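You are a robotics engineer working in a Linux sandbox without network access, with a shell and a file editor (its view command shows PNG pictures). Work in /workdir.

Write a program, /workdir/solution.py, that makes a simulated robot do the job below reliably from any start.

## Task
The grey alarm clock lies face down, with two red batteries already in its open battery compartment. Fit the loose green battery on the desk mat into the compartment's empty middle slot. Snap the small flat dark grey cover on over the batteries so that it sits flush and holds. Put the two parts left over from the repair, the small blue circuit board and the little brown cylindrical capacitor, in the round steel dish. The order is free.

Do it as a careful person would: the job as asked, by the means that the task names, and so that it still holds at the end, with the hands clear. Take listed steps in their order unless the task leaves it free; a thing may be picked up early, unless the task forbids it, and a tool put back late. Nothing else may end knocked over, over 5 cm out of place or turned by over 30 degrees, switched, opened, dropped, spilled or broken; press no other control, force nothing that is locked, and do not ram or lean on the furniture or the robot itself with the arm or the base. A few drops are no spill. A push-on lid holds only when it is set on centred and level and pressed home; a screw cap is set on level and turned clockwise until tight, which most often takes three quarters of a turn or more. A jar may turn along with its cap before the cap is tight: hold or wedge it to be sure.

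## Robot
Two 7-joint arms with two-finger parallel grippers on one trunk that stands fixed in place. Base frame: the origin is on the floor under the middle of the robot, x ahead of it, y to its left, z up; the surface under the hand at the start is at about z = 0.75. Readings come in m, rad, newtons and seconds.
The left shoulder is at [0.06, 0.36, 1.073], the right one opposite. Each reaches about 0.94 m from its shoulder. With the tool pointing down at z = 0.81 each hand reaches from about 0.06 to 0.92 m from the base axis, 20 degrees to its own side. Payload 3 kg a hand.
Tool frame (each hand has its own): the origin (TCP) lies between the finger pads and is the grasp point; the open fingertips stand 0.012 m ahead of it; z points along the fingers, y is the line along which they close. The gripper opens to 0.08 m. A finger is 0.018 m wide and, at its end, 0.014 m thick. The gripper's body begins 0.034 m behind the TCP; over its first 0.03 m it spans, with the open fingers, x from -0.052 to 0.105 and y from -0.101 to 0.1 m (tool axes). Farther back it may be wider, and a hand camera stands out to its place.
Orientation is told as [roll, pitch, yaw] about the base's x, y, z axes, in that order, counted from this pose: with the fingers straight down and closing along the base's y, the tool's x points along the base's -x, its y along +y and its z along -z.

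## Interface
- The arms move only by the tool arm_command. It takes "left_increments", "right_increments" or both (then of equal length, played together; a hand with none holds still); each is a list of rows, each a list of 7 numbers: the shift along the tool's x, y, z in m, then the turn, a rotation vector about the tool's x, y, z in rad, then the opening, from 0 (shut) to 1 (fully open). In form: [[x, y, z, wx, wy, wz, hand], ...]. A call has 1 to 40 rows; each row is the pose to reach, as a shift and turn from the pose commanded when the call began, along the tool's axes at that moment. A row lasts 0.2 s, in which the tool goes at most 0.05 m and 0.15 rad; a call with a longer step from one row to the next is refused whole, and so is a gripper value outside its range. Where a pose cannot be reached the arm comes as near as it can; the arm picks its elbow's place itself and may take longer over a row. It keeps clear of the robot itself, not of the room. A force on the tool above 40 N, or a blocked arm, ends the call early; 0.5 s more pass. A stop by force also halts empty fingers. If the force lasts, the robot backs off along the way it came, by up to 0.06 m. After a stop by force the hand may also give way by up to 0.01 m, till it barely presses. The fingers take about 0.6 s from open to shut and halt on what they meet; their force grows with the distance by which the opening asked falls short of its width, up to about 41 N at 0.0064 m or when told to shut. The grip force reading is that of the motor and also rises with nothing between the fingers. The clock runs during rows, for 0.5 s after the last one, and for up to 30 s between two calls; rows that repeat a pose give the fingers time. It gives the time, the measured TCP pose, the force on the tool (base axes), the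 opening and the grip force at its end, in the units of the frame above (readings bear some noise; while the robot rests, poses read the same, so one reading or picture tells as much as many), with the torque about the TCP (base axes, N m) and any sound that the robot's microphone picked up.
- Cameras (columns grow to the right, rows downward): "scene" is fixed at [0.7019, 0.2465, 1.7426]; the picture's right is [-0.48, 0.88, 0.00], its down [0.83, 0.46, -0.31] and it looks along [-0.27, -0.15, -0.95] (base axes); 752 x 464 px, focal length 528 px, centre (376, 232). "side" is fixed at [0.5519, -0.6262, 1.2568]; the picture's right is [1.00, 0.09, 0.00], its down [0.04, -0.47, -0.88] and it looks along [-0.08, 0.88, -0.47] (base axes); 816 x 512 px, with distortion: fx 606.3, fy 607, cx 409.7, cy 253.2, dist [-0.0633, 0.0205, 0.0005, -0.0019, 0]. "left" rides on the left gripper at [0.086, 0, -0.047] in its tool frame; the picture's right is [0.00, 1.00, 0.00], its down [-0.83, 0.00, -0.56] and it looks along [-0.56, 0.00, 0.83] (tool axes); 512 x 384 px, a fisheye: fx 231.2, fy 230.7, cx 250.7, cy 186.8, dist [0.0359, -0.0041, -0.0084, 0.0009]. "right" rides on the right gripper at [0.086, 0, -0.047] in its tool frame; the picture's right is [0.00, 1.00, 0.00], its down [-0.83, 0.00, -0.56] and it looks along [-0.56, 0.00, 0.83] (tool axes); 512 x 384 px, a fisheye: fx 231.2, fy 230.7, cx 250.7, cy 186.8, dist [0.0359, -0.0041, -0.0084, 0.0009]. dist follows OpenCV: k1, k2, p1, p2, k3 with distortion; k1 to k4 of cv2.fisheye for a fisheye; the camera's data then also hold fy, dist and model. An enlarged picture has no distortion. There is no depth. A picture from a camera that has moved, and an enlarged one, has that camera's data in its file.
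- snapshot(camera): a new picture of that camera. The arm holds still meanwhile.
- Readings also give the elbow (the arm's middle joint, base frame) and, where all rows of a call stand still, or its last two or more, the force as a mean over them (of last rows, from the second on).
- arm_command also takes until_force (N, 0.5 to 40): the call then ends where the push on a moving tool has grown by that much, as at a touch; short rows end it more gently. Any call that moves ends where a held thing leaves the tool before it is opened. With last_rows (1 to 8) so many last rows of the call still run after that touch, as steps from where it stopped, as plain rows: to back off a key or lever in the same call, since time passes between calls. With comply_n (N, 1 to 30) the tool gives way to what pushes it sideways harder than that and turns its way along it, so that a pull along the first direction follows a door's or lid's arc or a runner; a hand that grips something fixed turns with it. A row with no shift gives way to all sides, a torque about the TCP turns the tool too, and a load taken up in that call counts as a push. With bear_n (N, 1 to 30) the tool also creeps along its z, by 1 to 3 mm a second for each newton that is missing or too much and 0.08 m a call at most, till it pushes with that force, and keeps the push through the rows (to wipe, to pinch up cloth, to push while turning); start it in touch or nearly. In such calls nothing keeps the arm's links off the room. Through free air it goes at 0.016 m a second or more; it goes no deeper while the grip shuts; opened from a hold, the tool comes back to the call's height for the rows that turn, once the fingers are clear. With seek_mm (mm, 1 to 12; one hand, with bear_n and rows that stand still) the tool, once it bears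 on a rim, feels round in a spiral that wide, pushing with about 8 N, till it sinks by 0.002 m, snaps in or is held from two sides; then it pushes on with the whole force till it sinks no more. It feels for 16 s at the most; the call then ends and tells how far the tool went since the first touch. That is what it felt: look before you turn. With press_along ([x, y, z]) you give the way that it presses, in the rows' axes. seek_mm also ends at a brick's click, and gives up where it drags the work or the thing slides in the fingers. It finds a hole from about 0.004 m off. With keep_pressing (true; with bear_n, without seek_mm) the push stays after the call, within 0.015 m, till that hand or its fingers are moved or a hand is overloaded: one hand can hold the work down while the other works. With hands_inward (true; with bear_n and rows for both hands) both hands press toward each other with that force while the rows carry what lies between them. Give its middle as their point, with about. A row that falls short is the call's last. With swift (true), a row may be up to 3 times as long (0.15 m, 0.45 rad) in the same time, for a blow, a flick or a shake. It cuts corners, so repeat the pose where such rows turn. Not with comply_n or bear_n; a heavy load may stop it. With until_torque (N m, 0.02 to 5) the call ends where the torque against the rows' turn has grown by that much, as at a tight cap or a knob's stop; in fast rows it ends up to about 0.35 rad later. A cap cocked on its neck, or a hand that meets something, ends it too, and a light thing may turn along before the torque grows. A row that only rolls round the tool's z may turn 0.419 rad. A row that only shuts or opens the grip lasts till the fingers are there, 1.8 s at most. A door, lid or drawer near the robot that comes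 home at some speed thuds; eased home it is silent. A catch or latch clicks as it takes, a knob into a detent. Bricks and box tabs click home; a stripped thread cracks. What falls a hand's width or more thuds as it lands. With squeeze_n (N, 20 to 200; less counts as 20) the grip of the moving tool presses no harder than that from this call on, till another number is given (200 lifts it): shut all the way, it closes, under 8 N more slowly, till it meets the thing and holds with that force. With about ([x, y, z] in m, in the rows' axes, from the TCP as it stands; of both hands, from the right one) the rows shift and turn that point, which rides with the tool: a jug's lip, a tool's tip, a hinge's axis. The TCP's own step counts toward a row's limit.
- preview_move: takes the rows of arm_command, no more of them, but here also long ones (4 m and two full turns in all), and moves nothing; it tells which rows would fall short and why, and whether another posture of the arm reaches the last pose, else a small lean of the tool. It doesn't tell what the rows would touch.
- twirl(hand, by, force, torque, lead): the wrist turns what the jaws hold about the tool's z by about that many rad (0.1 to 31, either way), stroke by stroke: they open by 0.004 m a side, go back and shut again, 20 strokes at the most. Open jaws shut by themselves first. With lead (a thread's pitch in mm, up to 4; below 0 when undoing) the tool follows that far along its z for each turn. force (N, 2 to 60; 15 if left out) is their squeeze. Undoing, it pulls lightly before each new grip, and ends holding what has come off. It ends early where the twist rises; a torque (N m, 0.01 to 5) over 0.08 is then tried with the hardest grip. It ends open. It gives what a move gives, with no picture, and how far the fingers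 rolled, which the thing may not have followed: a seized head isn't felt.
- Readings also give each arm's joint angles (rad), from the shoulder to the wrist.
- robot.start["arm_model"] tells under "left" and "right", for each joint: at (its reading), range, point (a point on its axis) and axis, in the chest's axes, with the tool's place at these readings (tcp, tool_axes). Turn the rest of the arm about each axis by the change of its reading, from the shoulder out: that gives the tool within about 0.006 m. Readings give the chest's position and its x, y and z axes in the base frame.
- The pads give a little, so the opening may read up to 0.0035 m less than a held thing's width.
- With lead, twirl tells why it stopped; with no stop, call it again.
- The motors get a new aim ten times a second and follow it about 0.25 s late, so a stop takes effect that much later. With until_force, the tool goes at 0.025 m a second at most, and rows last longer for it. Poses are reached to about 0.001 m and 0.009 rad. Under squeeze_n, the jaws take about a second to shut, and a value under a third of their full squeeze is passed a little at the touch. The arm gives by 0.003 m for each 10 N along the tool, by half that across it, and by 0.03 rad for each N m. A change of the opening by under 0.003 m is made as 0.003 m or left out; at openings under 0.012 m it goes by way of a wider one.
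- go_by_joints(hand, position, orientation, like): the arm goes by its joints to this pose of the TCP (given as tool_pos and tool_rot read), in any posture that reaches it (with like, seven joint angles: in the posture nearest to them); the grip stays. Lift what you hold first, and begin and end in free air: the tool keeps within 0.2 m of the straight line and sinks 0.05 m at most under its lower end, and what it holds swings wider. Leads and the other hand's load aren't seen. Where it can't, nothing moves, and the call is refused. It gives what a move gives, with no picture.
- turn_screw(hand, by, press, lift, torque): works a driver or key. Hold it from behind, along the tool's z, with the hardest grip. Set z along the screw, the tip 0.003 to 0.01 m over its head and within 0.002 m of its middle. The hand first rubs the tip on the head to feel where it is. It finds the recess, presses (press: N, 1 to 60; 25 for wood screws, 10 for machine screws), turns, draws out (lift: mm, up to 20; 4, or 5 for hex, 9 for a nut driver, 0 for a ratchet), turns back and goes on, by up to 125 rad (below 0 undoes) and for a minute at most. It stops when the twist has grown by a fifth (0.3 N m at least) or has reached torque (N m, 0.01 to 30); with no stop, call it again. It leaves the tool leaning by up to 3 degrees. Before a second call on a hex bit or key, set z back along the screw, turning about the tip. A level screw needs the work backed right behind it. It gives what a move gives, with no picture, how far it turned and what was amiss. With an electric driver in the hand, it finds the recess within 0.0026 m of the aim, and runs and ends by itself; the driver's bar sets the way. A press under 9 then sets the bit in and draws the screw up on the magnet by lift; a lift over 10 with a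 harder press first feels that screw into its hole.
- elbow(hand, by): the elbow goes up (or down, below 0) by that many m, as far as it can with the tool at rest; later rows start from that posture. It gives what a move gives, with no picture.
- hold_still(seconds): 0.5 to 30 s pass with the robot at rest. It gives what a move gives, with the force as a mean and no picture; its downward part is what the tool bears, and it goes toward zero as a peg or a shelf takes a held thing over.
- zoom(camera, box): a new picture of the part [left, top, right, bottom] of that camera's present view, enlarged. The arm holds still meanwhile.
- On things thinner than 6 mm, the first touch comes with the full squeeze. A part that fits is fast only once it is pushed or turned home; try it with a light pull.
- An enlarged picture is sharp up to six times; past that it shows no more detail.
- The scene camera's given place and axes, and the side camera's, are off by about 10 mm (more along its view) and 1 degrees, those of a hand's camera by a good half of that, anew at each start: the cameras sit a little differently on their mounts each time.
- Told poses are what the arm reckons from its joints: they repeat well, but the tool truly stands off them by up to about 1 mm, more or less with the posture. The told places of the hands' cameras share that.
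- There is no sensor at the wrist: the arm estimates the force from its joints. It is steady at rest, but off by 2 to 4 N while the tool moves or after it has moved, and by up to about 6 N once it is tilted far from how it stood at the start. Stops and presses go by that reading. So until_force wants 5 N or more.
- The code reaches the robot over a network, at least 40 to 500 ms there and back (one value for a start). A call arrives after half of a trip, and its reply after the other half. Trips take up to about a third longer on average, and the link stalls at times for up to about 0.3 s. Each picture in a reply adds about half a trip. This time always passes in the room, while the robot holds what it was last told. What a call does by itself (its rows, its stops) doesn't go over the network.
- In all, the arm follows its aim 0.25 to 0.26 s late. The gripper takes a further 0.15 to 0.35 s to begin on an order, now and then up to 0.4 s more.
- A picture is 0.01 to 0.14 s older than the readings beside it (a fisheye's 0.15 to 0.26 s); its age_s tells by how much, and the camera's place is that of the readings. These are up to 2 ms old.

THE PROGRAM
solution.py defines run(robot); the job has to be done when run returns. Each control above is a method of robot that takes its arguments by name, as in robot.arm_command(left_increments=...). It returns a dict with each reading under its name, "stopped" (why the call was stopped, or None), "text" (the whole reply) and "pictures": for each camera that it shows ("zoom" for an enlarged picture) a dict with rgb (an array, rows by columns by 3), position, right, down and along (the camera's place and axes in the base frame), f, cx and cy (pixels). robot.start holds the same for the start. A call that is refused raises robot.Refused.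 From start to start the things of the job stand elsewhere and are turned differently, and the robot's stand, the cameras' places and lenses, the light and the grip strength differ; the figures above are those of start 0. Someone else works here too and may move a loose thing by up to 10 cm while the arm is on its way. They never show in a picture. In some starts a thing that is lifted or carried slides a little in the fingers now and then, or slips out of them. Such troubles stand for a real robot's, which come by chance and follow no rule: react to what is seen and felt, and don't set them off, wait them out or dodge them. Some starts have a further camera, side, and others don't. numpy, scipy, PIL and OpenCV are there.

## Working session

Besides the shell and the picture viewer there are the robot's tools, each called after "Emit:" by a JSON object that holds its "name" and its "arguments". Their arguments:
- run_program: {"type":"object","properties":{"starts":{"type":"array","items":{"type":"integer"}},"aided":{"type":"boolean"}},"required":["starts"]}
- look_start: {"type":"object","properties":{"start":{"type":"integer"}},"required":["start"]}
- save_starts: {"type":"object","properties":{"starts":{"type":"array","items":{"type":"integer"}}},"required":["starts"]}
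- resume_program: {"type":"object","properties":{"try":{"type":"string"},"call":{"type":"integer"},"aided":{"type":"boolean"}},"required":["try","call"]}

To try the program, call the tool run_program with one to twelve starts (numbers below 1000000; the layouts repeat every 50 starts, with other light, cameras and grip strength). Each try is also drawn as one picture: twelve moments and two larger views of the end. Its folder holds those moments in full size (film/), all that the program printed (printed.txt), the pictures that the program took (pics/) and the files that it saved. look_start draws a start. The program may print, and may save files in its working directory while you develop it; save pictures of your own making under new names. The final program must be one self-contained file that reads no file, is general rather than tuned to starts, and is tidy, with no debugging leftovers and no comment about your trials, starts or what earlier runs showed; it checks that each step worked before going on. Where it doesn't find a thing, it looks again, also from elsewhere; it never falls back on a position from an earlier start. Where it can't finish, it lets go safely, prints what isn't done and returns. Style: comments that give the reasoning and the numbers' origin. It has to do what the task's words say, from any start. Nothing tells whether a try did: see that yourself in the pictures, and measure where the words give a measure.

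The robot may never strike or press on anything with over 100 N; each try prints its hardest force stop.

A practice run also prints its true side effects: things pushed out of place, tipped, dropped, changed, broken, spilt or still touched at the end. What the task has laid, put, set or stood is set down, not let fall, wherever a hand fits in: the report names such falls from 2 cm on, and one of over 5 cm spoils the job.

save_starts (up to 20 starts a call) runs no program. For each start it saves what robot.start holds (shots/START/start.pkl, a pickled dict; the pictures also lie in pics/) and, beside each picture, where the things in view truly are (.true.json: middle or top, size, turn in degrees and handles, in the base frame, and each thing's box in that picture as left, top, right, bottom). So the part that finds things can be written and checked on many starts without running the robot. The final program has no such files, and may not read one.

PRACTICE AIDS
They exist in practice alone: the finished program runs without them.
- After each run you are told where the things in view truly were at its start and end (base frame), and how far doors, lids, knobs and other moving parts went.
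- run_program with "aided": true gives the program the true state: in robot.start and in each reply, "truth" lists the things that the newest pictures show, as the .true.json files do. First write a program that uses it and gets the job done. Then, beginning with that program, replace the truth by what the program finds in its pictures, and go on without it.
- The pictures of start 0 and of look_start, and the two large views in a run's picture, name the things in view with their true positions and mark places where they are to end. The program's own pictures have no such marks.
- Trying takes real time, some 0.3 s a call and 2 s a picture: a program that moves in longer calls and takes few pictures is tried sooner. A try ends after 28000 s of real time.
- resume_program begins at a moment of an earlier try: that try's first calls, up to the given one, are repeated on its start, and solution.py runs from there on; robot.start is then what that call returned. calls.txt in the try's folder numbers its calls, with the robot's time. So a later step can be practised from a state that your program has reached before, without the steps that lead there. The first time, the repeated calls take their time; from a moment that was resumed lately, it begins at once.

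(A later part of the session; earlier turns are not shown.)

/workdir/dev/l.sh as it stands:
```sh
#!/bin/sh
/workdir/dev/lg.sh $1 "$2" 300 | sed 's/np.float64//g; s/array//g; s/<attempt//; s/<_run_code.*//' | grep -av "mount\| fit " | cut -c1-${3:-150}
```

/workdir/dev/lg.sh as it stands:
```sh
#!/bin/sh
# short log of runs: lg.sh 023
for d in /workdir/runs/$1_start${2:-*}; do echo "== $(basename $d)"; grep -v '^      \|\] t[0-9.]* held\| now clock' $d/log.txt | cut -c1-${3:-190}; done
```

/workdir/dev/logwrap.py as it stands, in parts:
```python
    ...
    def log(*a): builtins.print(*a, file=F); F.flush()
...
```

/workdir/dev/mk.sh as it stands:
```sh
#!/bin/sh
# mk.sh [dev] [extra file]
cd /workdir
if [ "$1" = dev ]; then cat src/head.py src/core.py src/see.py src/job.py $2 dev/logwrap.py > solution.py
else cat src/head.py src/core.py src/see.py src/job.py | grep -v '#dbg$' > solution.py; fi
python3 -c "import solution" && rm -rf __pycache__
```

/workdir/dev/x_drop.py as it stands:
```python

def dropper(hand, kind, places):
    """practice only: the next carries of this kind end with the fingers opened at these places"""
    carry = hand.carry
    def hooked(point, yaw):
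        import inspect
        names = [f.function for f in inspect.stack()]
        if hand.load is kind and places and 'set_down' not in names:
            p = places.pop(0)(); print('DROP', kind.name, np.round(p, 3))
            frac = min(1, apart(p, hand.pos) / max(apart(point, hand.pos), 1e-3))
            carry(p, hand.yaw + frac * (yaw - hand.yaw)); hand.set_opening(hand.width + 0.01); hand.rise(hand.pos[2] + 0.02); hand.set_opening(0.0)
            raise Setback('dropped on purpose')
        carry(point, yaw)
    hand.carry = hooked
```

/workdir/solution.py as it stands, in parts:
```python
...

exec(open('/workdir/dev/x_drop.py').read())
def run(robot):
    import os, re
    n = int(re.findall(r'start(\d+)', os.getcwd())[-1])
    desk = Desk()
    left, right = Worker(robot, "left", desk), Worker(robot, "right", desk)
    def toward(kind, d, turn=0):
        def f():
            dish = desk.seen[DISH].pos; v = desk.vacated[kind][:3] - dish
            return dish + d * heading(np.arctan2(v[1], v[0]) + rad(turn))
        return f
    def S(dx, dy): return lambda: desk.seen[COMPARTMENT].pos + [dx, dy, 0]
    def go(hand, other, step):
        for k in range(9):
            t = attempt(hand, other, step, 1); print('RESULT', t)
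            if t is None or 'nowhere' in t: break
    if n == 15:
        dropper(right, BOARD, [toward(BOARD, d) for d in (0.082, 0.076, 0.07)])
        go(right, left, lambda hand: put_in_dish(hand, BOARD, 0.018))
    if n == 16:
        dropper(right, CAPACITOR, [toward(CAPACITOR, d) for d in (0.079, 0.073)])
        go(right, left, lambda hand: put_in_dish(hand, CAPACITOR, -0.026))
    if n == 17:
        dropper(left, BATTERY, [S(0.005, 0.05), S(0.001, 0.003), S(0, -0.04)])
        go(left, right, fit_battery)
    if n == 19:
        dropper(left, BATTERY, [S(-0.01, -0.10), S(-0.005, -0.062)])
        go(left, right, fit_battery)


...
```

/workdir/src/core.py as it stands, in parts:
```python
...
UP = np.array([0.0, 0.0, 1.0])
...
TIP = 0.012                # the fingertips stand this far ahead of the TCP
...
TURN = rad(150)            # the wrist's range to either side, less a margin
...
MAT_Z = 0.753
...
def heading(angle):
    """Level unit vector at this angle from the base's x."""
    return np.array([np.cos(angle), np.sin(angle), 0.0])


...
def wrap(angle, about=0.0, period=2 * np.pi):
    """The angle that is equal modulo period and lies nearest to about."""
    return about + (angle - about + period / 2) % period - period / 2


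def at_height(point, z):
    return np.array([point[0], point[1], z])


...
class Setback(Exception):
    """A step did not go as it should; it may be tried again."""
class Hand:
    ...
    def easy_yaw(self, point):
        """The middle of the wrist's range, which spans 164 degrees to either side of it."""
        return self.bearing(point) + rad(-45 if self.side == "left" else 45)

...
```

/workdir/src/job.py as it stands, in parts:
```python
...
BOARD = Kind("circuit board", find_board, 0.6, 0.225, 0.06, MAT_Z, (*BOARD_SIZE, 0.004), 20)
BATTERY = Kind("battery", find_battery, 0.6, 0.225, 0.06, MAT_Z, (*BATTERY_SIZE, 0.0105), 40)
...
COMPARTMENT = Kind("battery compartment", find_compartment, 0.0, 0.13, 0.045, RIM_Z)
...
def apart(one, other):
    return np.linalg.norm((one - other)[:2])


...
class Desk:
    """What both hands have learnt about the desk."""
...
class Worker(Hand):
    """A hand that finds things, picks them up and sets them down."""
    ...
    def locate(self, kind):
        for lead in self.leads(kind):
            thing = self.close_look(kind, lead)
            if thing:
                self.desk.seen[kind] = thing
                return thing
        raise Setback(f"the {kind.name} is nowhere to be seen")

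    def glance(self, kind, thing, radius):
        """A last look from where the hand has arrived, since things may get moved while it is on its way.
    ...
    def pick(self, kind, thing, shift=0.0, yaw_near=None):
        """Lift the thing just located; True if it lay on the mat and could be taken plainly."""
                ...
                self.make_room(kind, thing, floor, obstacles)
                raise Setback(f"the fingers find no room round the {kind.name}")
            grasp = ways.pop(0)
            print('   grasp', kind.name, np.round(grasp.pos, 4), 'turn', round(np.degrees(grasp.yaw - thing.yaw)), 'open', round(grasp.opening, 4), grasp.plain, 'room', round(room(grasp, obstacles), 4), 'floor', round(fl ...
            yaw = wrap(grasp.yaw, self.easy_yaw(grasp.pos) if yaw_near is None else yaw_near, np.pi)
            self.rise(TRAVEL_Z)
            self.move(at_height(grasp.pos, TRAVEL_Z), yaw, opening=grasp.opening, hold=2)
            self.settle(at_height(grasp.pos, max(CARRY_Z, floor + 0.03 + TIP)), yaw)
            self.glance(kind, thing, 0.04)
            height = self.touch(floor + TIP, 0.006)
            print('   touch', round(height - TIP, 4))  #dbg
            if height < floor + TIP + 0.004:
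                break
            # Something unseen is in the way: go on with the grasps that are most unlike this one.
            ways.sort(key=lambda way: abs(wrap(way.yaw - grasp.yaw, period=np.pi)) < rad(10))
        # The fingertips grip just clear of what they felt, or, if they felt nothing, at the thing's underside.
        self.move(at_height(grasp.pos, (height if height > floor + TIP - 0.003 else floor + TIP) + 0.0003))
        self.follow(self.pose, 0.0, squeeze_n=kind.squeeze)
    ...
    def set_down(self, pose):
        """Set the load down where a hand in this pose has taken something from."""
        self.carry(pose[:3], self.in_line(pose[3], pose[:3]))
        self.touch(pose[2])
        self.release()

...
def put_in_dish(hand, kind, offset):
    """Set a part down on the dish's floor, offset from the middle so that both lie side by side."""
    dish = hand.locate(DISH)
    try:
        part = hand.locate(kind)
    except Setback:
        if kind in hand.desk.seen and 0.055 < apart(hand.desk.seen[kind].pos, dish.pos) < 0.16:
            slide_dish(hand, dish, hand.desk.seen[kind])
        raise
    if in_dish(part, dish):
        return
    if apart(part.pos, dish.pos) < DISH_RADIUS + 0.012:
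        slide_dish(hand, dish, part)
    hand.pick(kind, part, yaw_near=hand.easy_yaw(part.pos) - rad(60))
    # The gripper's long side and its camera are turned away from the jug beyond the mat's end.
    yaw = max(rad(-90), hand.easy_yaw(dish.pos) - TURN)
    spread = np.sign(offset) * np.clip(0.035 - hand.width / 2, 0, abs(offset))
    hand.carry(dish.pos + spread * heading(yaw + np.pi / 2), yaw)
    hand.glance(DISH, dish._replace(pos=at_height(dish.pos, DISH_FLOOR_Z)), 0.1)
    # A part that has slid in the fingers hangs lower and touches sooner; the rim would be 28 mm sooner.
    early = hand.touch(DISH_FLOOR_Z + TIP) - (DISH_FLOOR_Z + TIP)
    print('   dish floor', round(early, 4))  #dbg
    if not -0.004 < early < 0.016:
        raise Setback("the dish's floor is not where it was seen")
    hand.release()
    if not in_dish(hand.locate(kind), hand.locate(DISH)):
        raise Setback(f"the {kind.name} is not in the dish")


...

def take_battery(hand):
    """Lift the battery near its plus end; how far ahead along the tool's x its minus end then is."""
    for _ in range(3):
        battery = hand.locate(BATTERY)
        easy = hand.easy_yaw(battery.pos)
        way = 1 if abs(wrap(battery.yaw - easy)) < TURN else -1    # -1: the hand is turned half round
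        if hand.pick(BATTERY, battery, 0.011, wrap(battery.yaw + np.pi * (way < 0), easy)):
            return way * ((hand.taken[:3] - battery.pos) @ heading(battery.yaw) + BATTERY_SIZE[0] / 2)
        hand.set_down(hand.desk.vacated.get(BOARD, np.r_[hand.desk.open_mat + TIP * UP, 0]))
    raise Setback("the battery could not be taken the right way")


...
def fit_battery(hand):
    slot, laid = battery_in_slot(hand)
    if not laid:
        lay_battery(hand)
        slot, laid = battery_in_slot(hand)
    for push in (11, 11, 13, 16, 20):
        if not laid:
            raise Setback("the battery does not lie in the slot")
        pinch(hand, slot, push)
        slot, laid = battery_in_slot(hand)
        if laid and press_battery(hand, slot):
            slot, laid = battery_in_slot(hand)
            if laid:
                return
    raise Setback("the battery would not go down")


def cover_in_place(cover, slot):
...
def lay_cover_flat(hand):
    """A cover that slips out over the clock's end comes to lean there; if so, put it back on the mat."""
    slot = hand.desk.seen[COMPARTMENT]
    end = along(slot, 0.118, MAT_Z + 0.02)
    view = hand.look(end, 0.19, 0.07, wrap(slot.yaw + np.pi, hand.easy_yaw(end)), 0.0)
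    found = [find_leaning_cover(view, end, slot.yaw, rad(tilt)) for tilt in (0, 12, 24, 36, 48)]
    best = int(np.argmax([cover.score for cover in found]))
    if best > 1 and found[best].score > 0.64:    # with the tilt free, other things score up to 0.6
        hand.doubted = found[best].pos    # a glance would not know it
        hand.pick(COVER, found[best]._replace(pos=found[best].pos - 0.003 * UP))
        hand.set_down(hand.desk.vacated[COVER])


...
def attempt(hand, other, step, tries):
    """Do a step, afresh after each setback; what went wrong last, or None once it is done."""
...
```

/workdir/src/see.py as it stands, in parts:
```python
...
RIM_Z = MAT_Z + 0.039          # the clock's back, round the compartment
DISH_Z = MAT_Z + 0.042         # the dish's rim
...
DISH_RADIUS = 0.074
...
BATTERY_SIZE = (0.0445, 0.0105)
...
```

```bash
cd /workdir; for s in 15 16 17 19; do dev/l.sh 031 $s 140 | grep -av " held\|glance.*0\.[7-9]"| head -80; done
```

```text
== 031_start15
[28]    grasp circuit board [ 0.4205 -0.1158  0.755 ] turn 0 open 0.038 True room 0.0457 floor 0.753
[33]    glance circuit board None
[33] SETBACK the circuit board is no longer where it was
[34] RESULT the circuit board is no longer where it was
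[42]    grasp circuit board [ 0.4207 -0.1153  0.755 ] turn 0 open 0.038 True room 0.0301 floor 0.753
[46]    glance circuit board None
[48]    touch 0.7534
[51] DROP circuit board [ 0.547 -0.107  0.795]
    [54] t67.5 JUMP pcb [0.531, -0.097, 0.756] -16.0 176 [0.751, 0.761] from [0.548, -0.107, 0.807] set_opening<hooked<put_in_dish<go
[56] SETBACK dropped on purpose
[57] RESULT dropped on purpose
[67]    grasp circuit board [ 0.5312 -0.0968  0.755 ] turn 0 open 0.038 True room 0.0145 floor 0.753
[73]    touch 0.7533
[76] DROP circuit board [ 0.553 -0.107  0.795]
    [79] t97.4 JUMP pcb [0.527, -0.106, 0.757] -169.0 0 [0.753, 0.761] from [0.552, -0.107, 0.807] set_opening<hooked<put_in_dish<go
[81] SETBACK dropped on purpose
[82] RESULT dropped on purpose
[92]    grasp circuit board [ 0.5273 -0.105   0.755 ] turn 0 open 0.038 True room 0.0178 floor 0.753
[98]    touch 0.7533
[101] DROP circuit board [ 0.56  -0.106  0.795]
    [104] t128.4 JUMP pcb [0.591, -0.1, 0.771] -180.0 0 [0.767, 0.775] from [0.561, -0.106, 0.807] set_opening<hooked<put_in_dish<go
[106] SETBACK dropped on purpose
[107] RESULT dropped on purpose
[113] RESULT None
calls 113 pics 33 t 137.3 cpu 3
== 031_start16
[28]    grasp capacitor [ 0.528  -0.0677  0.759 ] turn 0 open 0.018 True room 0.0283 floor 0.753
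[34]    touch 0.7535
[37] DROP capacitor [ 0.597 -0.091  0.795]
    [40] t50.2 JUMP cap [0.568, -0.102, 0.759] -15.0 45 [0.751, 0.768] from [0.606, -0.094, 0.809] set_opening<hooked<put_in_dish<go
[42] SETBACK dropped on purpose
[43] RESULT dropped on purpose
[53]    grasp capacitor [ 0.5762 -0.1032  0.759 ] turn 0 open 0.018 True room 0.0105 floor 0.753
[59]    touch 0.7535
[62] DROP capacitor [ 0.603 -0.094  0.795]
    [65] t77.7 now cap [0.597, -0.09, 0.801] -41.0 45 [0.793, 0.81] from [0.597, -0.09, 0.81] set_opening<hooked<put_in_dish<go
[67] SETBACK dropped on purpose
[68] RESULT dropped on purpose
[76]    drag [ 0.6863 -0.1225  0.767 ] [ 0.023 -0.007  0.   ] 0.7672
    [78] t97.7 JUMP dish [0.693, -0.125, 0.774] 52.0 0 [0.753, 0.795] from [0.672, -0.119, 0.774] bear<drag<slide_dish<put_in_dish
    [78] t97.7 JUMP cap [0.617, -0.096, 0.801] -41.0 45 [0.792, 0.809] from [0.597, -0.09, 0.801] bear<drag<slide_dish<put_in_dish
[78]    dragged [-4.4  1.6  7.2]
[80] SETBACK the dish was in the way
[80] RESULT the dish was in the way
[93]    drag [ 0.7061 -0.1322  0.767 ] [ 0.023 -0.008  0.   ] 0.7673
    [95] t118.8 JUMP dish [0.713, -0.131, 0.774] 52.0 0 [0.753, 0.795] from [0.693, -0.125, 0.774] bear<drag<slide_dish<put_in_dish
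    [95] t118.8 JUMP cap [0.637, -0.101, 0.801] -41.0 45 [0.792, 0.809] from [0.617, -0.096, 0.801] bear<drag<slide_dish<put_in_dish
[95]    dragged [-8.7  1.2  8.7]
[97] SETBACK the dish was in the way
[97] RESULT the dish was in the way
[109]    grasp capacitor [ 0.638  -0.1059  0.7985] turn 35 open 0.029 False room 0.0021 floor 0.792
[113]    glance capacitor None
[113] SETBACK the capacitor is no longer where it was
[114] RESULT the capacitor is no longer where it was
[122]    grasp capacitor [ 0.643  -0.1072  0.799 ] turn 0 open 0.018 True room 0.1 floor 0.792
[126]    glance capacitor None
[128]    touch 0.7953
[134]    glance dish (([ 4., -1., 28.]), (0.0), 0.42)
[136]    dish floor 0.0005
[144] RESULT None
calls 144 pics 40 t 172.0 cpu 3
== 031_start17
    [20] t32.1 JUMP dish [0.62, -0.158, 0.774] -90.0 0 [0.753, 0.795] from [0.63, -0.1, 0.774] look<calibration_views<prepare<go
[32]    grasp battery [ 0.4371 -0.1513  0.7582] turn 0 open 0.0165 True room 0.0333 floor 0.753
[38]    touch 0.7536
[41] DROP battery [0.557 0.276 0.792]
    [44] t67.6 now bat [0.558, 0.286, 0.797] -95.0 0 [0.792, 0.802] from [0.558, 0.286, 0.808] set_opening<hooked<approach_slot<lay_battery<
[46] SETBACK dropped on purpose
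[47] RESULT dropped on purpose
[56]    grasp battery [0.557  0.2758 0.7973] turn 0 open 0.0165 True room 0.1 floor 0.792
[60]    glance battery None
[60] SETBACK the battery is no longer where it was
[61] RESULT the battery is no longer where it was
[70]    grasp battery [0.5568 0.2752 0.7974] turn 0 open 0.0165 True room 0.1 floor 0.792
[74]    glance battery None
[75]    touch 0.7923
[91]    grasp battery [ 0.4921 -0.0799  0.7582] turn 0 open 0.0165 False room 0.0023 floor 0.753
[97]    touch 0.7534
[113]    grasp battery [ 0.4709 -0.0798  0.7582] turn 0 open 0.0165 True room 0.0354 floor 0.753
[119]    touch 0.7535
[122] DROP battery [0.554 0.229 0.792]
    [125] t169.6 JUMP bat [0.555, 0.234, 0.791] -99.0 20 [0.779, 0.804] from [0.555, 0.24, 0.809] set_opening<hooked<approach_slot<lay_batte
[127] SETBACK dropped on purpose
[128] RESULT dropped on purpose
[130]    battery [ 8.9 -2.4] -2.5
[142]    drag [0.5552 0.2333 0.7907] [ 0.013 -0.008  0.   ] 0.801
[144] SETBACK the fingers find no room round the battery
[144] RESULT the fingers find no room round the battery
[146]    battery [ 6.7 -2.4] -3.1
[158]    drag [0.555  0.231  0.7911] [0.015 0.    0.   ] 0.7991
    [160] t209.7 now bat [0.565, 0.232, 0.791] -102.0 46 [0.777, 0.805] from [0.555, 0.234, 0.791] bear<drag<make_room<pick<take_battery<lay
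[160]    dragged [-4.1  0.1  6.7]
[162] SETBACK the fingers find no room round the battery
[162] RESULT the fingers find no room round the battery
[174]    battery [ 3.6 -4.5] -8.5
[180]    grasp battery [0.5639 0.2211 0.7875] turn 0 open 0.0165 True room 0.0112 floor 0.7822
[184]    glance battery None
[184] SETBACK the battery is no longer where it was
[185] RESULT the battery is no longer where it was
[190]    battery [ 3.4 -4.7] -7.7
[196]    grasp battery [0.5684 0.242  0.7874] turn -35 open 0.0306 False room 0.0013 floor 0.7822
[200]    glance battery None
[202]    touch 0.7923
[202]    grasp battery [0.5681 0.2488 0.7874] turn 0 open 0.0135 False room 0.0004 floor 0.7822
[207]    glance battery None
[209]    touch 0.7924
[209]    grasp battery [0.5684 0.242  0.7874] turn -35 open 0.0276 False room 0.0013 floor 0.7822
[214]    glance battery None
[216]    touch 0.7924
[222]    drag [0.5655 0.2321 0.7927] [0.015 0.    0.   ] 0.7993
    [224] t278.1 now bat [0.568, 0.232, 0.791] -110.0 96 [0.78, 0.802] from [0.565, 0.232, 0.791] bear<drag<make_room<pick<take_battery<lay_
[224]    dragged [-6.3 -1.  11.1]
[226] SETBACK the fingers find no room round the battery
[226] RESULT the fingers find no room round the battery
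[228]    battery [ 5.1 -4.5] -14.2
[235]    grasp battery [0.5635 0.2219 0.7862] turn 0 open 0.0165 True room 0.015 floor 0.7809
[239]    glance battery None
[241]    touch 0.7926
[241]    grasp battery [0.5666 0.2325 0.7862] turn 20 open 0.0247 False room 0.012 floor 0.7809
[246]    glance battery None
[248]    touch 0.7923
[248]    grasp battery [0.5632 0.222  0.7862] turn -20 open 0.0241 False room 0.0057 floor 0.7809
[253]    glance battery None
[255]    touch 0.7921
[261]    drag [0.5666 0.2325 0.7914] [0.015 0.    0.   ] 0.7987
    [263] t325.0 now bat [0.574, 0.232, 0.793] -111.0 148 [0.783, 0.803] from [0.568, 0.232, 0.791] bear<drag<make_room<pick<take_battery<la
[263]    dragged [-5.1 -2.4  9.9]
    [264] t326.0 now bat [0.57, 0.233, 0.79] -110.0 140 [0.778, 0.803] from [0.574, 0.232, 0.793] rise<drag<make_room<pick<take_battery
[265] SETBACK the fingers find no room round the battery
[265] RESULT the fingers find no room round the battery
[267]    battery [ 3.5 -4.8] -16.6
[274]    grasp battery [0.5664 0.222  0.7887] turn 0 open 0.0165 True room 0.0279 floor 0.7834
[278]    glance battery None
[278] SETBACK the battery is no longer where it was
[279] RESULT the battery is no longer where it was
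calls 279 pics 69 t 338.5 cpu 7
== 031_start19
[31]    grasp battery [ 0.522  -0.102   0.7582] turn 0 open 0.0165 True room 0.1 floor 0.753
[38]    touch 0.7535
[41] DROP battery [0.593 0.126 0.792]
    [44] t77.3 JUMP bat [0.558, 0.118, 0.758] -58.0 10 [0.752, 0.764] from [0.597, 0.135, 0.807] set_opening<hooked<approach_slot<lay_batter
[46] SETBACK dropped on purpose
[47] RESULT dropped on purpose
[58]    grasp battery [0.5589 0.118  0.7582] turn 0 open 0.0165 False room 0.0035 floor 0.753
[64]    touch 0.7535
[80]    grasp battery [ 0.5503 -0.0577  0.7582] turn 0 open 0.0165 True room 0.0231 floor 0.753
[86]    touch 0.7535
[89] DROP battery [0.598 0.163 0.792]
    [92] t149.6 JUMP bat [0.598, 0.172, 0.791] -99.0 30 [0.784, 0.798] from [0.6, 0.175, 0.808] set_opening<hooked<approach_slot<lay_battery
[94] SETBACK dropped on purpose
[95] RESULT dropped on purpose
[104]    grasp battery [0.5971 0.1613 0.7911] turn 0 open 0.0165 True room 0.1 floor 0.792
[108]    glance battery None
[108] SETBACK the battery is no longer where it was
[109] RESULT the battery is no longer where it was
[118]    grasp battery [0.5972 0.1612 0.7912] turn 0 open 0.0165 True room 0.1 floor 0.792
[122]    glance battery None
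[123]    touch 0.7862
[140]    grasp battery [ 0.5398 -0.0556  0.7582] turn 0 open 0.0165 True room 0.0175 floor 0.753
[146]    touch 0.7533
    [150] t227.1 SLID bat [ 9.2 -0.4  9.9 -0.2 31.  -0.1  9.4] [0.598, 0.173, 0.806] [0.796, 0.816] settle<carry<hooked<approach_slot<lay_ba
[157]    lay short 0.0002
    [159] t239.4 now bat [0.603, 0.223, 0.79] -95.0 34 [0.777, 0.803] from [0.603, 0.224, 0.795] set_opening<release<lay_battery<fit_battery
[163]    battery [-3.3 -0.8] -0.9
    [170] t256.8 now bat [0.604, 0.226, 0.79] -95.0 33 [0.777, 0.802] from [0.603, 0.223, 0.79] pinch<fit_battery<go
    [171] t258.4 now bat [0.604, 0.229, 0.79] -95.0 33 [0.777, 0.802] from [0.604, 0.226, 0.79] pinch<fit_battery<go
[177]    battery [ 0.1 -0.5] -1.1
[182]    press 0.7971 0.7971 [-0.1  0.7  1.5]
    [189] t287.4 now bat [0.604, 0.227, 0.788] -95.0 31 [0.778, 0.799] from [0.604, 0.229, 0.79] pinch<fit_battery<go
    [192] t292.0 now bat [0.605, 0.229, 0.786] -95.0 30 [0.778, 0.794] from [0.604, 0.227, 0.788] pinch<fit_battery<go
[197]    battery [ 0.1 -0.6] -0.3
    [202] t311.0 now bat [0.605, 0.227, 0.784] -95.0 29 [0.777, 0.791] from [0.605, 0.229, 0.786] bear<press_battery<fit_battery<go
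[202]    press 0.7904 0.7893 [-2.3  0.2 12.6]
[206]    battery [-0. -1.] 0.1
[206] RESULT None
calls 206 pics 43 t 317.2 cpu 6
```

```bash
cd /workdir; python3 - <<'E'
p='src/job.py'; s=open(p).read()
def rep(a,b):
    global s
    assert s.count(a)==1,a
    s=s.replace(a,b)
rep("""            self.glance(kind, thing, 0.04)
""","""            if floor == MAT_Z:    # what lies higher is too near the lens to be known
                self.glance(kind, thing, 0.04)
""")
rep("""        hand.doubted = found[best].pos    # a glance would not know it
""","")
rep("""    if apart(part.pos, dish.pos) < DISH_RADIUS + 0.012:
""","""    if apart(part.pos, dish.pos) < DISH_RADIUS + 0.012 and part.pos[2] < DISH_Z - 0.015:
""")
rep('''def take_battery(hand):
    """Lift the battery near its plus end; how far ahead along the tool's x its minus end then is."""
    for _ in range(3):
        battery = hand.locate(BATTERY)
        easy = hand.easy_yaw(battery.pos)
        way = 1 if abs(wrap(battery.yaw - easy)) < TURN else -1    # -1: the hand is turned half round
        if hand.pick(BATTERY, battery, 0.011, wrap(battery.yaw + np.pi * (way < 0), easy)):
            return way * ((hand.taken[:3] - battery.pos) @ heading(battery.yaw) + BATTERY_SIZE[0] / 2)
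        hand.set_down(hand.desk.vacated.get(BOARD, np.r_[hand.desk.open_mat + TIP * UP, 0]))
    raise Setback("the battery could not be taken the right way")
''','''def put_battery_aside(hand):
    """Set the battery down where the board has made room, to be taken afresh."""
    hand.set_down(hand.desk.vacated.get(BOARD, np.r_[hand.desk.open_mat + TIP * UP, 0]))


def take_battery_out(hand, battery):
    """Lift a battery that lies wrongly in the compartment by its outer end, which stands above the rim."""
    outward = np.sign((battery.pos - hand.desk.seen[COMPARTMENT].pos) @ heading(battery.yaw))
    hand.pick(BATTERY, battery._replace(pos=at_height(battery.pos, RIM_Z + BATTERY_SIZE[1] / 2)), 0.016 * outward)
    put_battery_aside(hand)


def take_battery(hand):
    """Lift the battery near its plus end; how far ahead along the tool's x its minus end then is."""
    for _ in range(3):
        battery = hand.locate(BATTERY)
        easy = hand.easy_yaw(battery.pos)
        way = 1 if abs(wrap(battery.yaw - easy)) < TURN else -1    # -1: the hand is turned half round
        if apart(battery.pos, hand.desk.seen[COMPARTMENT].pos) < 0.03:
            take_battery_out(hand, battery)
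        elif hand.pick(BATTERY, battery, 0.011, wrap(battery.yaw + np.pi * (way < 0), easy)):
            return way * ((hand.taken[:3] - battery.pos) @ heading(battery.yaw) + BATTERY_SIZE[0] / 2)
        else:
            put_battery_aside(hand)
    raise Setback("the battery could not be taken the right way")
''')
rep("""                return
    raise Setback("the battery would not go down")
""","""                return
    take_battery_out(hand, hand.locate(BATTERY))
    raise Setback("the battery would not go down")
""")
open(p,'w').write(s)
E
cat > dev/x_t1.py <<'E'

exec(open('/workdir/dev/x_drop.py').read())
def run(robot):
    import os, re
    n = int(re.findall(r'start(\d+)', os.getcwd())[-1])
    desk = Desk()
    left, right = Worker(robot, "left", desk), Worker(robot, "right", desk)
    def S(dx, dy): return lambda: desk.seen[COMPARTMENT].pos + [dx, dy, 0]
    def go(hand, other, step):
        for k in range(9):
            t = attempt(hand, other, step, 1); print('RESULT', t)
            if t is None or 'nowhere' in t: break
    attempt(right, left, lambda hand: put_in_dish(hand, BOARD, 0.018), 4)
    P = {17: [S(0.001, 0.003), S(0.002, 0.02), S(0.007, -0.008)], 20: [S(0, -0.005), S(-0.012, -0.01), S(0, -0.03)], 21: [S(0.0, 0.011), S(0.016, -0.012), S(-0.005, -0.02)]}[n]
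    dropper(left, BATTERY, P)
    go(left, right, fit_battery)
E
dev/mk.sh dev dev/x_t1.py
```

```text
(no output)
```

Emit:
{"name": "run_program", "arguments": {"starts": [17,20,21], "aided": true}}

```text
start 17: the program ran to its end; ended at 288 s after 205 calls; force stops 0; side effects: mouse was pushed out of place; clock was pushed out of place; board was pushed out of place; cell old was pushed out of place; flat brush was pushed out of place; ribbon was pushed out of place; picture: runs/032_start17/film.png
truly, at the start (base frame, m): small battery middle [0.44, -0.141, 0.758], turned -106.0 degrees; centre clock battery slot top [0.553, 0.225, 0.779], turned -95.0 degrees; alarm clock middle [0.555, 0.246, 0.772], turned -95.0 degrees; salvaged circuit board middle [0.508, -0.169, 0.757], turned -120.0 degrees; steel parts dish middle [0.63, -0.1, 0.774], turned -90.0 degrees; capacitor middle [0.513, -0.02, 0.759], turned 64.0 degrees; keypad enter key middle [0.618, 0.037, 0.782], slid to -0.0 (shut 0.0, open 0.004); keypad plus key middle [0.656, 0.036, 0.782], slid to -0.0 (shut 0.0, open 0.004); test lead plug middle [0.436, 0.29, 0.787], turned -5.0 degrees; keypad period key middle [0.609, 0.056, 0.782], slid to -0.0 (shut 0.0, open 0.004); test lead plug middle [0.435, 0.277, 0.787], turned -5.0 degrees; keypad three key middle [0.628, 0.056, 0.782], slid to -0.0 (shut 0.0, open 0.004); range dial middle [0.431, 0.325, 0.783], turned to 135.0 degrees (shut 0.0, open 270.0); menu mouse button middle [0.535, 0.044, 0.775], slid to -0.0 (shut 0.0, open 0.001); keypad minus key middle [0.684, 0.035, 0.782], slid to -0.0 (shut 0.0, open 0.004); keypad six key middle [0.647, 0.055, 0.782], slid to -0.0 (shut 0.0, open 0.004)
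truly, at the end (base frame, m): small battery middle [0.498, -0.173, 0.784], turned -107.0 degrees; centre clock battery slot top [0.499, -0.173, 0.779], turned -107.0 degrees; alarm clock middle [0.505, -0.154, 0.772], turned -107.0 degrees; salvaged circuit board middle [0.648, -0.096, 0.771], turned 98.0 degrees; steel parts dish middle [0.631, -0.099, 0.774], turned -91.0 degrees; capacitor middle [0.378, -0.282, 0.756], turned 62.0 degrees; near battery spring middle [0.48, -0.193, 0.784], slid to 0.0011 (shut 0.0, open 0.003); rear battery spring middle [0.502, -0.2, 0.784], slid to 0.0011 (shut 0.0, open 0.003); main mouse button middle [0.416, -0.228, 0.775], slid to -0.0 (shut 0.0, open 0.001); small battery middle [0.487, -0.169, 0.784], turned -107.0 degrees; small battery middle [0.51, -0.176, 0.784], turned -107.0 degrees; scroll wheel middle [0.4, -0.23, 0.777], turned to -0.0 degrees (shut 0.0, open 360.0); menu mouse button middle [0.387, -0.241, 0.775], slid to -0.0 (shut 0.0, open 0.001); centre battery spring middle [0.506, -0.15, 0.784], slid to 0.0011 (shut 0.0, open 0.003); ribbon cable middle [0.468, -0.144, 0.777], its own corners [[0.47, -0.134, 0.762], [0.458, -0.146, 0.762], [0.476, -0.156, 0.788], [0.481, -0.14, 0.788]], 58% lying open; computer mouse middle [0.386, -0.199, 0.773], turned -157.0 degrees
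truly, parts that move: keypad enter key slides from 0 (shut) to 4 (open) mm: -0 at the start, -0 to -0 on the way, -0 at the end; keypad plus key slides from 0 (shut) to 4 (open) mm: -0 at the start, -0 to -0 on the way, -0 at the end; keypad period key slides from 0 (shut) to 4 (open) mm: -0 at the start, -0 to -0 on the way, -0 at the end; keypad three key slides from 0 (shut) to 4 (open) mm: -0 at the start, -0 to -0 on the way, -0 at the end; range dial turns from 0 (shut) to 270 (open) degrees: 135 at the start, 135 to 135 on the way, 135 at the end; menu mouse button slides from 0 (shut) to 1 (open) mm: -0 at the start, -0 to -0 on the way, -0 at the end; keypad minus key slides from 0 (shut) to 4 (open) mm: -0 at the start, -0 to -0 on the way, -0 at the end; keypad six key slides from 0 (shut) to 4 (open) mm: -0 at the start, -0 to -0 on the way, -0 at the end

start 20: the program ran to its end; ended at 390 s after 257 calls; force stops 0; side effects: board was pushed out of place; flat brush was pushed out of place; mouse was pushed out of place; clock was pushed out of place; cell old was pushed out of place; ribbon was pushed out of place; picture: runs/032_start20/film.png
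truly, at the start (base frame, m): small battery middle [0.511, -0.238, 0.758], turned 12.0 degrees; centre clock battery slot top [0.603, 0.175, 0.779], turned -95.0 degrees; alarm clock middle [0.605, 0.196, 0.772], turned -95.0 degrees; salvaged circuit board middle [0.57, -0.224, 0.757], turned -177.0 degrees; steel parts dish middle [0.706, -0.163, 0.774], turned -8.0 degrees; capacitor middle [0.553, -0.065, 0.759], turned -151.0 degrees; small battery middle [0.591, 0.177, 0.785], turned -92.0 degrees; ribbon cable middle [0.567, 0.196, 0.777], its own corners [[0.564, 0.204, 0.762], [0.564, 0.187, 0.762], [0.577, 0.188, 0.788], [0.578, 0.205, 0.788]], 53% lying open; test lead plug middle [0.485, 0.227, 0.787], turned -5.0 degrees; test lead plug middle [0.486, 0.24, 0.787], turned -5.0 degrees; small battery middle [0.614, 0.175, 0.785], turned -92.0 degrees; range dial middle [0.481, 0.275, 0.783], turned to 135.0 degrees (shut 0.0, open 270.0); second alt key middle [0.665, 0.204, 0.782], slid to -0.0 (shut 0.0, open 0.004); fn key middle [0.664, 0.18, 0.782], slid to -0.0 (shut 0.0, open 0.004); space key middle [0.667, 0.275, 0.782], slid to -0.0 (shut 0.0, open 0.004); clock circuit board middle [0.549, 0.19, 0.757], turned -90.0 degrees
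truly, at the end (base frame, m): small battery middle [0.532, -0.132, 0.796], turned -112.0 degrees; centre clock battery slot top [0.526, -0.113, 0.779], turned -115.0 degrees; alarm clock middle [0.535, -0.094, 0.772], turned -115.0 degrees; salvaged circuit board middle [0.723, -0.163, 0.771], turned 92.0 degrees; steel parts dish middle [0.706, -0.163, 0.774], turned -8.0 degrees; capacitor middle [0.481, -0.244, 0.759], turned 160.0 degrees; rear battery spring middle [0.526, -0.14, 0.784], slid to 0.0011 (shut 0.0, open 0.003); near battery spring middle [0.506, -0.13, 0.784], slid to 0.0011 (shut 0.0, open 0.003); forward thumb button middle [0.492, -0.179, 0.774], slid to -0.0 (shut 0.0, open 0.001); back thumb button middle [0.477, -0.174, 0.774], slid to -0.0 (shut 0.0, open 0.001); small battery middle [0.516, -0.108, 0.785], turned -114.0 degrees; small battery middle [0.537, -0.118, 0.784], turned -114.0 degrees; main mouse button middle [0.507, -0.199, 0.775], slid to -0.0 (shut 0.0, open 0.001); scroll wheel middle [0.497, -0.212, 0.777], turned to 0.0 degrees (shut 0.0, open 360.0); centre battery spring middle [0.536, -0.092, 0.784], slid to -0.0 (shut 0.0, open 0.003); computer mouse middle [0.465, -0.2, 0.773], turned -110.0 degrees
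truly, parts that move: range dial turns from 0 (shut) to 270 (open) degrees: 135 at the start, 135 to 135 on the way, 135 at the end; second alt key slides from 0 (shut) to 4 (open) mm: -0 at the start, -0 to -0 on the way, -0 at the end; fn key slides from 0 (shut) to 4 (open) mm: -0 at the start, -0 to -0 on the way, -0 at the end; space key slides from 0 (shut) to 4 (open) mm: -0 at the start, -0 to -0 on the way, -0 at the end; menu mouse button slides from 0 (shut) to 1 (open) mm: -0 at the start, -0 to -0 on the way, -0 at the end; scroll wheel turns from 0 (shut) to 360 (open) degrees: -0 at the start, -0 to -0 on the way, 0 at the end; keypad enter key slides from 0 (shut) to 4 (open) mm: -0 at the start, -0 to -0 on the way, -0 at the end; keypad period key slides from 0 (shut) to 4 (open) mm: -0 at the start, -0 to -0 on the way, -0 at the end

start 21: the program ran to its end; ended at 513 s after 415 calls; force stops 0; side effects: board tipped; capacitor on the floor; flat brush was pushed out of place; clock was pushed out of place; mouse was pushed out of place; board was pushed out of place; picture: runs/032_start21/film.png
truly, at the start (base frame, m): small battery middle [0.517, -0.026, 0.758], turned 13.0 degrees; centre clock battery slot top [0.653, 0.275, 0.779], turned -95.0 degrees; alarm clock middle [0.655, 0.296, 0.772], turned -95.0 degrees; salvaged circuit board middle [0.485, -0.155, 0.757], turned 107.0 degrees; steel parts dish middle [0.735, -0.06, 0.774], turned 151.0 degrees; capacitor middle [0.522, 0.019, 0.759], turned 179.0 degrees; range dial middle [0.531, 0.375, 0.783], turned to 135.0 degrees (shut 0.0, open 270.0); test lead plug middle [0.536, 0.34, 0.787], turned -5.0 degrees; test lead plug middle [0.535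, 0.326, 0.787], turned -5.0 degrees; multimeter middle [0.531, 0.379, 0.766], turned -5.0 degrees; test probe middle [0.607, 0.371, 0.759], turned -88.0 degrees; ribbon cable middle [0.617, 0.296, 0.777], its own corners [[0.614, 0.304, 0.762], [0.614, 0.287, 0.762], [0.627, 0.287, 0.788], [0.628, 0.304, 0.788]], 53% lying open; clock circuit board middle [0.599, 0.289, 0.757], turned -90.0 degrees; small battery middle [0.641, 0.277, 0.785], turned -92.0 degrees; computer power button middle [0.755, -0.453, 1.121], slid to -0.0 (shut 0.0, open 0.002); small battery middle [0.664, 0.274, 0.785], turned -92.0 degrees
truly, at the end (base frame, m): small battery middle [0.481, -0.146, 0.797], turned -73.0 degrees; centre clock battery slot top [0.499, -0.168, 0.779], turned -81.0 degrees; alarm clock middle [0.496, -0.148, 0.772], turned -81.0 degrees; salvaged circuit board middle [0.752, -0.058, 0.771], turned 99.0 degrees; steel parts dish middle [0.735, -0.06, 0.774], turned 151.0 degrees; capacitor middle [0.389, -0.231, 0.016], turned -67.0 degrees; centre battery spring middle [0.495, -0.145, 0.784], slid to -0.0 (shut 0.0, open 0.003); ribbon cable middle [0.457, -0.156, 0.778], its own corners [[0.448, -0.148, 0.763], [0.448, -0.165, 0.763], [0.471, -0.163, 0.788], [0.468, -0.146, 0.788]], 68% lying open; small battery middle [0.487, -0.17, 0.784], turned -81.0 degrees; small battery middle [0.511, -0.166, 0.784], turned -81.0 degrees; test probe middle [0.52, 0.201, 0.759], turned 73.0 degrees; ribbon end tab middle [0.446, -0.156, 0.762], turned -90.0 degrees; near battery spring middle [0.491, -0.194, 0.784], slid to 0.0011 (shut 0.0, open 0.003); rear battery spring middle [0.514, -0.19, 0.784], slid to 0.0011 (shut 0.0, open 0.003); clock circuit board middle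 [0.444, -0.162, 0.747], turned -90.0 degrees; keypad period key middle [0.709, 0.106, 0.782], slid to -0.0 (shut 0.0, open 0.004)
truly, parts that move: range dial turns from 0 (shut) to 270 (open) degrees: 135 at the start, 135 to 135 on the way, 135 at the end; computer power button slides from 0 (shut) to 2 (open) mm: -0 at the start, -0 to -0 on the way, -0 at the end; monitor power button slides from 0 (shut) to 2 (open) mm: -0 at the start, -0 to -0 on the way, -0 at the end; keypad enter key slides from 0 (shut) to 4 (open) mm: -0 at the start, -0 to -0 on the way, -0 at the end; keypad plus key slides from 0 (shut) to 4 (open) mm: -0 at the start, -0 to -0 on the way, -0 at the end; menu mouse button slides from 0 (shut) to 1 (open) mm: -0 at the start, -0 to -0 on the way, -0 at the end; scroll wheel turns from 0 (shut) to 360 (open) degrees: -0 at the start, -0 to -0 on the way, 0 at the end; main mouse button slides from 0 (shut) to 1 (open) mm: -0 at the start, -0 to -0 on the way, -0 at the end
```

```bash
cd /workdir; dev/l.sh 032 17 170 | grep -av "glance.*0\.[7-9]"| sed -n 8,50p; grep -a "take_battery_out" runs/032_start17/log.txt | cut -c1-200 | head -30
```

```text
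[53]    glance dish (([ 3., -3., 28.]), (0.0), 0.25)
[54]    dish floor 0.0005
[93]    grasp battery [ 0.437  -0.1518  0.7582] turn 0 open 0.0165 True room 0.1 floor 0.753
[99]    touch 0.7537
[102] DROP battery [0.554 0.229 0.792]
    [105] t149.4 JUMP bat [0.554, 0.236, 0.791] -95.0 21 [0.779, 0.804] from [0.555, 0.24, 0.808] set_opening<hooked<approach_slot<lay_battery<fit_battery
[107] SETBACK dropped on purpose
[108] RESULT dropped on purpose
[110]    battery [11.  -1.3] 1.5
[117]    grasp battery [0.5556 0.2511 0.7972] turn 0 open 0.0165 True room 0.1 floor 0.792
[122]    touch 0.7923
    [126] t174.4 JUMP clock [0.502, -0.154, 0.772] -108.0 0 [0.753, 0.792] from [0.555, 0.246, 0.772] settle<carry<hooked<set_down<put_battery_aside
    [126] t174.4 JUMP cap [0.378, -0.281, 0.756] 61.0 0 [0.75, 0.762] from [0.513, -0.02, 0.759] settle<carry<hooked<set_down<put_battery_aside
    [130] t179.5 JUMP bat [0.493, -0.175, 0.79] -116.0 67 [0.778, 0.802] from [0.499, -0.182, 0.802] set_opening<release<set_down<put_battery_aside<take_battery_out<take_
[145]    drag [ 0.4944 -0.1739  0.7855] [-0.008 -0.013  0.   ] 0.7985
[147] SETBACK the fingers find no room round the battery
[147] RESULT the fingers find no room round the battery
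[162]    battery [-1.  2.] -8.0
    [170] t232.8 now bat [0.495, -0.173, 0.789] -116.0 68 [0.778, 0.801] from [0.493, -0.175, 0.79] pinch<fit_battery<go
    [172] t235.6 now bat [0.495, -0.176, 0.789] -115.0 67 [0.778, 0.8] from [0.495, -0.173, 0.789] pinch<fit_battery<go
[176]    battery [0.  2.3] -7.5
[181]    press 0.7966 0.7966 [-0.7  1.2  2.4]
    [191] t264.2 now bat [0.497, -0.173, 0.786] -109.0 55 [0.777, 0.795] from [0.495, -0.176, 0.789] pinch<fit_battery<go
[196]    battery [0.4 0.6] -1.8
[201]    press 0.7895 0.7894 [-2.2  2.3 10.1]
[205]    battery [-0.  0.] 0.3
[205] RESULT None
calls 205 pics 53 t 288.2 cpu 7
      [114] mv look<obstacles<pick<take_battery_out<take_battery left [0.5498, 0.1666, 0.9094] [  0.   16.  -93.2] w 0.0 gf 20.5 F [-2.7, 1.0, -1.0] 
      [115] pic 38 picture<look<obstacles<pick<take_battery_out<take_battery<lay_battery [0.554 0.236 0.979]
      [116] mv obstacles<pick<take_battery_out<take_battery<lay_battery left [0.6012, 0.164, 0.908] [ -0.2  16.1 -93.7] w 0.0 gf 19.9 F [-2.8, 0.8, 0.4] 
      [117] pic 39 picture<obstacles<pick<take_battery_out<take_battery<lay_battery<fit_battery [0.605 0.233 0.978]
      [118] mv pick<take_battery_out<take_battery<lay_battery<fit_battery left [0.5553, 0.2508, 0.8655] [  0.4   0.3 -92. ] w 0.0159 gf 0.1 F [-1.1, 0.9, 0.1] 
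      [119] mv settle<pick<take_battery_out<take_battery<lay_battery left [0.5559, 0.2508, 0.8338] [  0.   -0.1 -92.1] w 0.0159 gf 0.1 F [-1.7, 1.7, 0.8] 
      [120] mv settle<pick<take_battery_out<take_battery<lay_battery left [0.5557, 0.2505, 0.8336] [ -0.1  -0.1 -92.1] w 0.0159 gf 0.1 F [-1.3, 3.2, -0.9] 
      [121] mv touch<pick<take_battery_out<take_battery<lay_battery<fit_battery left [0.5549, 0.2511, 0.8178] [ -0.1  -0.1 -92. ] w 0.0159 gf 0.0 F [-0.1, 1.1, -0.6] stop
      [122] mv touch<pick<take_battery_out<take_battery<lay_battery<fit_battery left [0.5552, 0.2509, 0.8043] [ -0.1  -0.1 -92.1] w 0.0159 gf 0.1 F [0.1, 1.0, 1.9] stop
      [123] mv pick<take_battery_out<take_battery<lay_battery<fit_battery left [0.5566, 0.2515, 0.8043] [ -0.1  -0.1 -92. ] w 0.0162 gf 0.3 F [0.3, 1.0, 0.6] 
      [124] mv pick<take_battery_out<take_battery<lay_battery<fit_battery<attempt left [0.5561, 0.2514, 0.8041] [ -0.1  -0.1 -92. ] w 0.0095 gf 27.4 F [0.3, 1.0, 0.2] 
    [124] t170.0 held bat [-15.4  -0.5  13.1   0.   21.   -0.1   9.5] [0.555, 0.236, 0.791] [0.779, 0.804] pick<take_battery_out<take_battery<lay_battery<fit_battery<attempt
      [125] mv rise<pick<take_battery_out<take_battery<lay_battery left [0.5558, 0.2516, 0.8164] [ -0.1  -0.2 -92. ] w 0.0095 gf 28.2 F [-1.8, 2.0, -1.7] 
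    [125] t170.8 held bat [-15.6  -0.2  13.4   0.   21.   -0.2   9.5] [0.555, 0.236, 0.803] [0.79, 0.816] rise<pick<take_battery_out<take_battery<lay_battery
      [128] mv touch<set_down<put_battery_aside<take_battery_out<take_battery<lay_battery left [0.508, -0.1689, 0.815] [   0.1    0.1 -119.9] w 0.0095 gf 27.5 F [-1.2, 1.2, -0.4] stop
    [128] t176.4 held bat [-15.4  -0.4  13.   -0.1  20.    0.1   9.5] [0.5, -0.182, 0.802] [0.79, 0.815] touch<set_down<put_battery_aside<take_battery_out<take_battery<lay_battery
      [129] mv touch<set_down<put_battery_aside<take_battery_out<take_battery<lay_battery left [0.5078, -0.1688, 0.8145] [   0.1    0.  -119.9] w 0.0095 gf 27.7 F [-0.8, 2.0, 0.9] stop
    [129] t177.7 held bat [-15.8  -1.1  12.5  -0.1  20.    0.    9.5] [0.499, -0.182, 0.802] [0.79, 0.814] touch<set_down<put_battery_aside<take_battery_out<take_battery<lay_battery
      [130] mv set_opening<release<set_down<put_battery_aside<take_battery_out<take_battery left [0.5078, -0.1688, 0.8145] [   0.1    0.  -119.9] w 0.0154 gf 0.0 F [-0.7, 1.9, 0.6] 
    [130] t179.5 JUMP bat [0.493, -0.175, 0.79] -116.0 67 [0.778, 0.802] from [0.499, -0.182, 0.802] set_opening<release<set_down<put_battery_aside<take_battery_out<take_battery
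      [131] mv rise<release<set_down<put_battery_aside<take_battery_out left [0.5073, -0.1682, 0.8392] [   0.1    0.  -119.9] w 0.0154 gf 0.0 F [-0.1, 0.9, -0.7] 
```

```bash
cd /workdir; grep -a "SLID" runs/02[3-9]*/log.txt runs/03[01]*/log.txt | grep -a "carry\|rise\|settle<put\|settle<fit" | sed 's/runs.//; s/.log.txt//; s/  */ /g' | cut -c1-150; python3 - <<'E'
import re,glob,collections
M=collections.defaultdict(list)
for f in glob.glob('runs/02[4-9]*/log.txt')+glob.glob('runs/03[01]*/log.txt'):
    for l in open(f,errors='ignore'):
        m=re.search(r'(held|SLID) (\w+) \[(.*?)\] (\[.*?\]) \[(\S+), (\S+)\] settle<carry',l)
        if m: M[m[2]].append((float(m[5]),f.split('/')[1]))
for k,v in M.items(): print(k,len(v),sorted(v)[:6])
E
```

```text
023_start0: [61] t92.7 SLID cap [ 1.8 9. 15.5 -89.8 1. 0. 24.1] [0.688, -0.042, 0.8] [0.794, 0.807] settle<put_in_dish
023_start2: [55] t84.5 SLID cap [ 9.8 0.5 12.6 -0.1 135. -0.1 11.2] [0.703, -0.093, 0.804] [0.796, 0.813] settle<put_in_dish
023_start2: [83] t134.5 SLID pcb [ 0.6 -0.1 9. -0.2 0. 0.1 31. ] [0.748, -0.099, 0.808] [0.804, 0.812] settle<put_in_dish
023_start34: [43] t61.2 SLID cap [ 8.4 0.2 14.5 0.2 0. -0.4 11.2] [0.654, -0.145, 0.801] [0.795, 0.807] settle<put_in_dish
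023_start9: [98] t142.9 SLID pcb [ 0.2 0.4 11.7 -0.1 0. -0.4 31. ] [0.648, -0.098, 0.805] [0.801, 0.809] settle<put_in_dish
024_start10: [124] t193.7 SLID bat [11. -0.9 7.5 -0.2 1. 0. 9.1] [0.598, 0.175, 0.809] [0.804, 0.814] settle<carry<approach_slot<lay_battery<fit_batte
024_start27: [125] t196.3 SLID bat [-9.8 0.6 8.4 -0.3 1. 0. 9.2] [0.56, 0.297, 0.808] [0.803, 0.813] settle<carry<approach_slot<lay_battery<fit_batter
025_start106: [78] t103.4 SLID cap [10.6 -0.6 7.4 -0.2 0. -0.3 11.4] [0.68, -0.133, 0.809] [0.803, 0.816] settle<carry<put_in_dish<attempt
025_start27: [113] t200.0 SLID bat [-10.7 0.9 8.2 -0.1 0. 0.3 9.2] [0.546, 0.246, 0.806] [0.801, 0.811] settle<carry<approach_slot<lay_battery<fit_bat
029_start0: [67] t94.7 SLID cap [-2.5 0.1 8.5 0.2 2. 0.3 11.3] [0.657, -0.04, 0.808] [0.802, 0.815] settle<carry<put_in_dish<attempt
029_start0: [123] t185.4 SLID bat [-11. -0.2 9.2 0.1 4. 0.2 9. ] [0.597, 0.307, 0.807] [0.8, 0.814] settle<carry<approach_slot<lay_battery<fit_battery
029_start2: [38] t57.1 SLID pcb [ 0.4 -0.5 8.5 -0.1 0. 0. 31. ] [0.74, -0.102, 0.807] [0.803, 0.811] settle<carry<put_in_dish<attempt
029_start34: [180] t241.2 SLID bat [12.8 -0. 9.5 -0. 4. 0.3 9.2] [0.515, -0.126, 0.807] [0.801, 0.814] rise<pick<take_battery<lay_battery<fit_battery
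030_start11: [75] t97.7 SLID pcb [ 0.4 0.2 10.2 -89.9 1. -0.2 41. ] [0.53, -0.159, 0.807] [0.803, 0.811] settle<carry<hooked<put_in_dish
031_start19: [150] t227.1 SLID bat [ 9.2 -0.4 9.9 -0.2 31. -0.1 9.4] [0.598, 0.173, 0.806] [0.796, 0.816] settle<carry<hooked<approach_slot<lay_batter
pcb 50 [(0.802, '025_start103'), (0.802, '030_start11'), (0.802, '031_start15'), (0.802, '031_start15'), (0.803, '024_start10'), (0.803, '024_start18')]
cap 52 [(0.8, '029_start0'), (0.8, '029_start0'), (0.801, '031_start16'), (0.801, '031_start16'), (0.802, '025_start106'), (0.802, '025_start27')]
bat 118 [(0.796, '031_start19'), (0.796, '031_start19'), (0.796, '031_start19'), (0.796, '031_start19'), (0.796, '031_start19'), (0.796, '031_start19')]
cov 111 [(0.788, '028_start103'), (0.789, '028_start103'), (0.789, '028_start103'), (0.789, '028_start103'), (0.789, '028_start103'), (0.79, '028_start103')]
```

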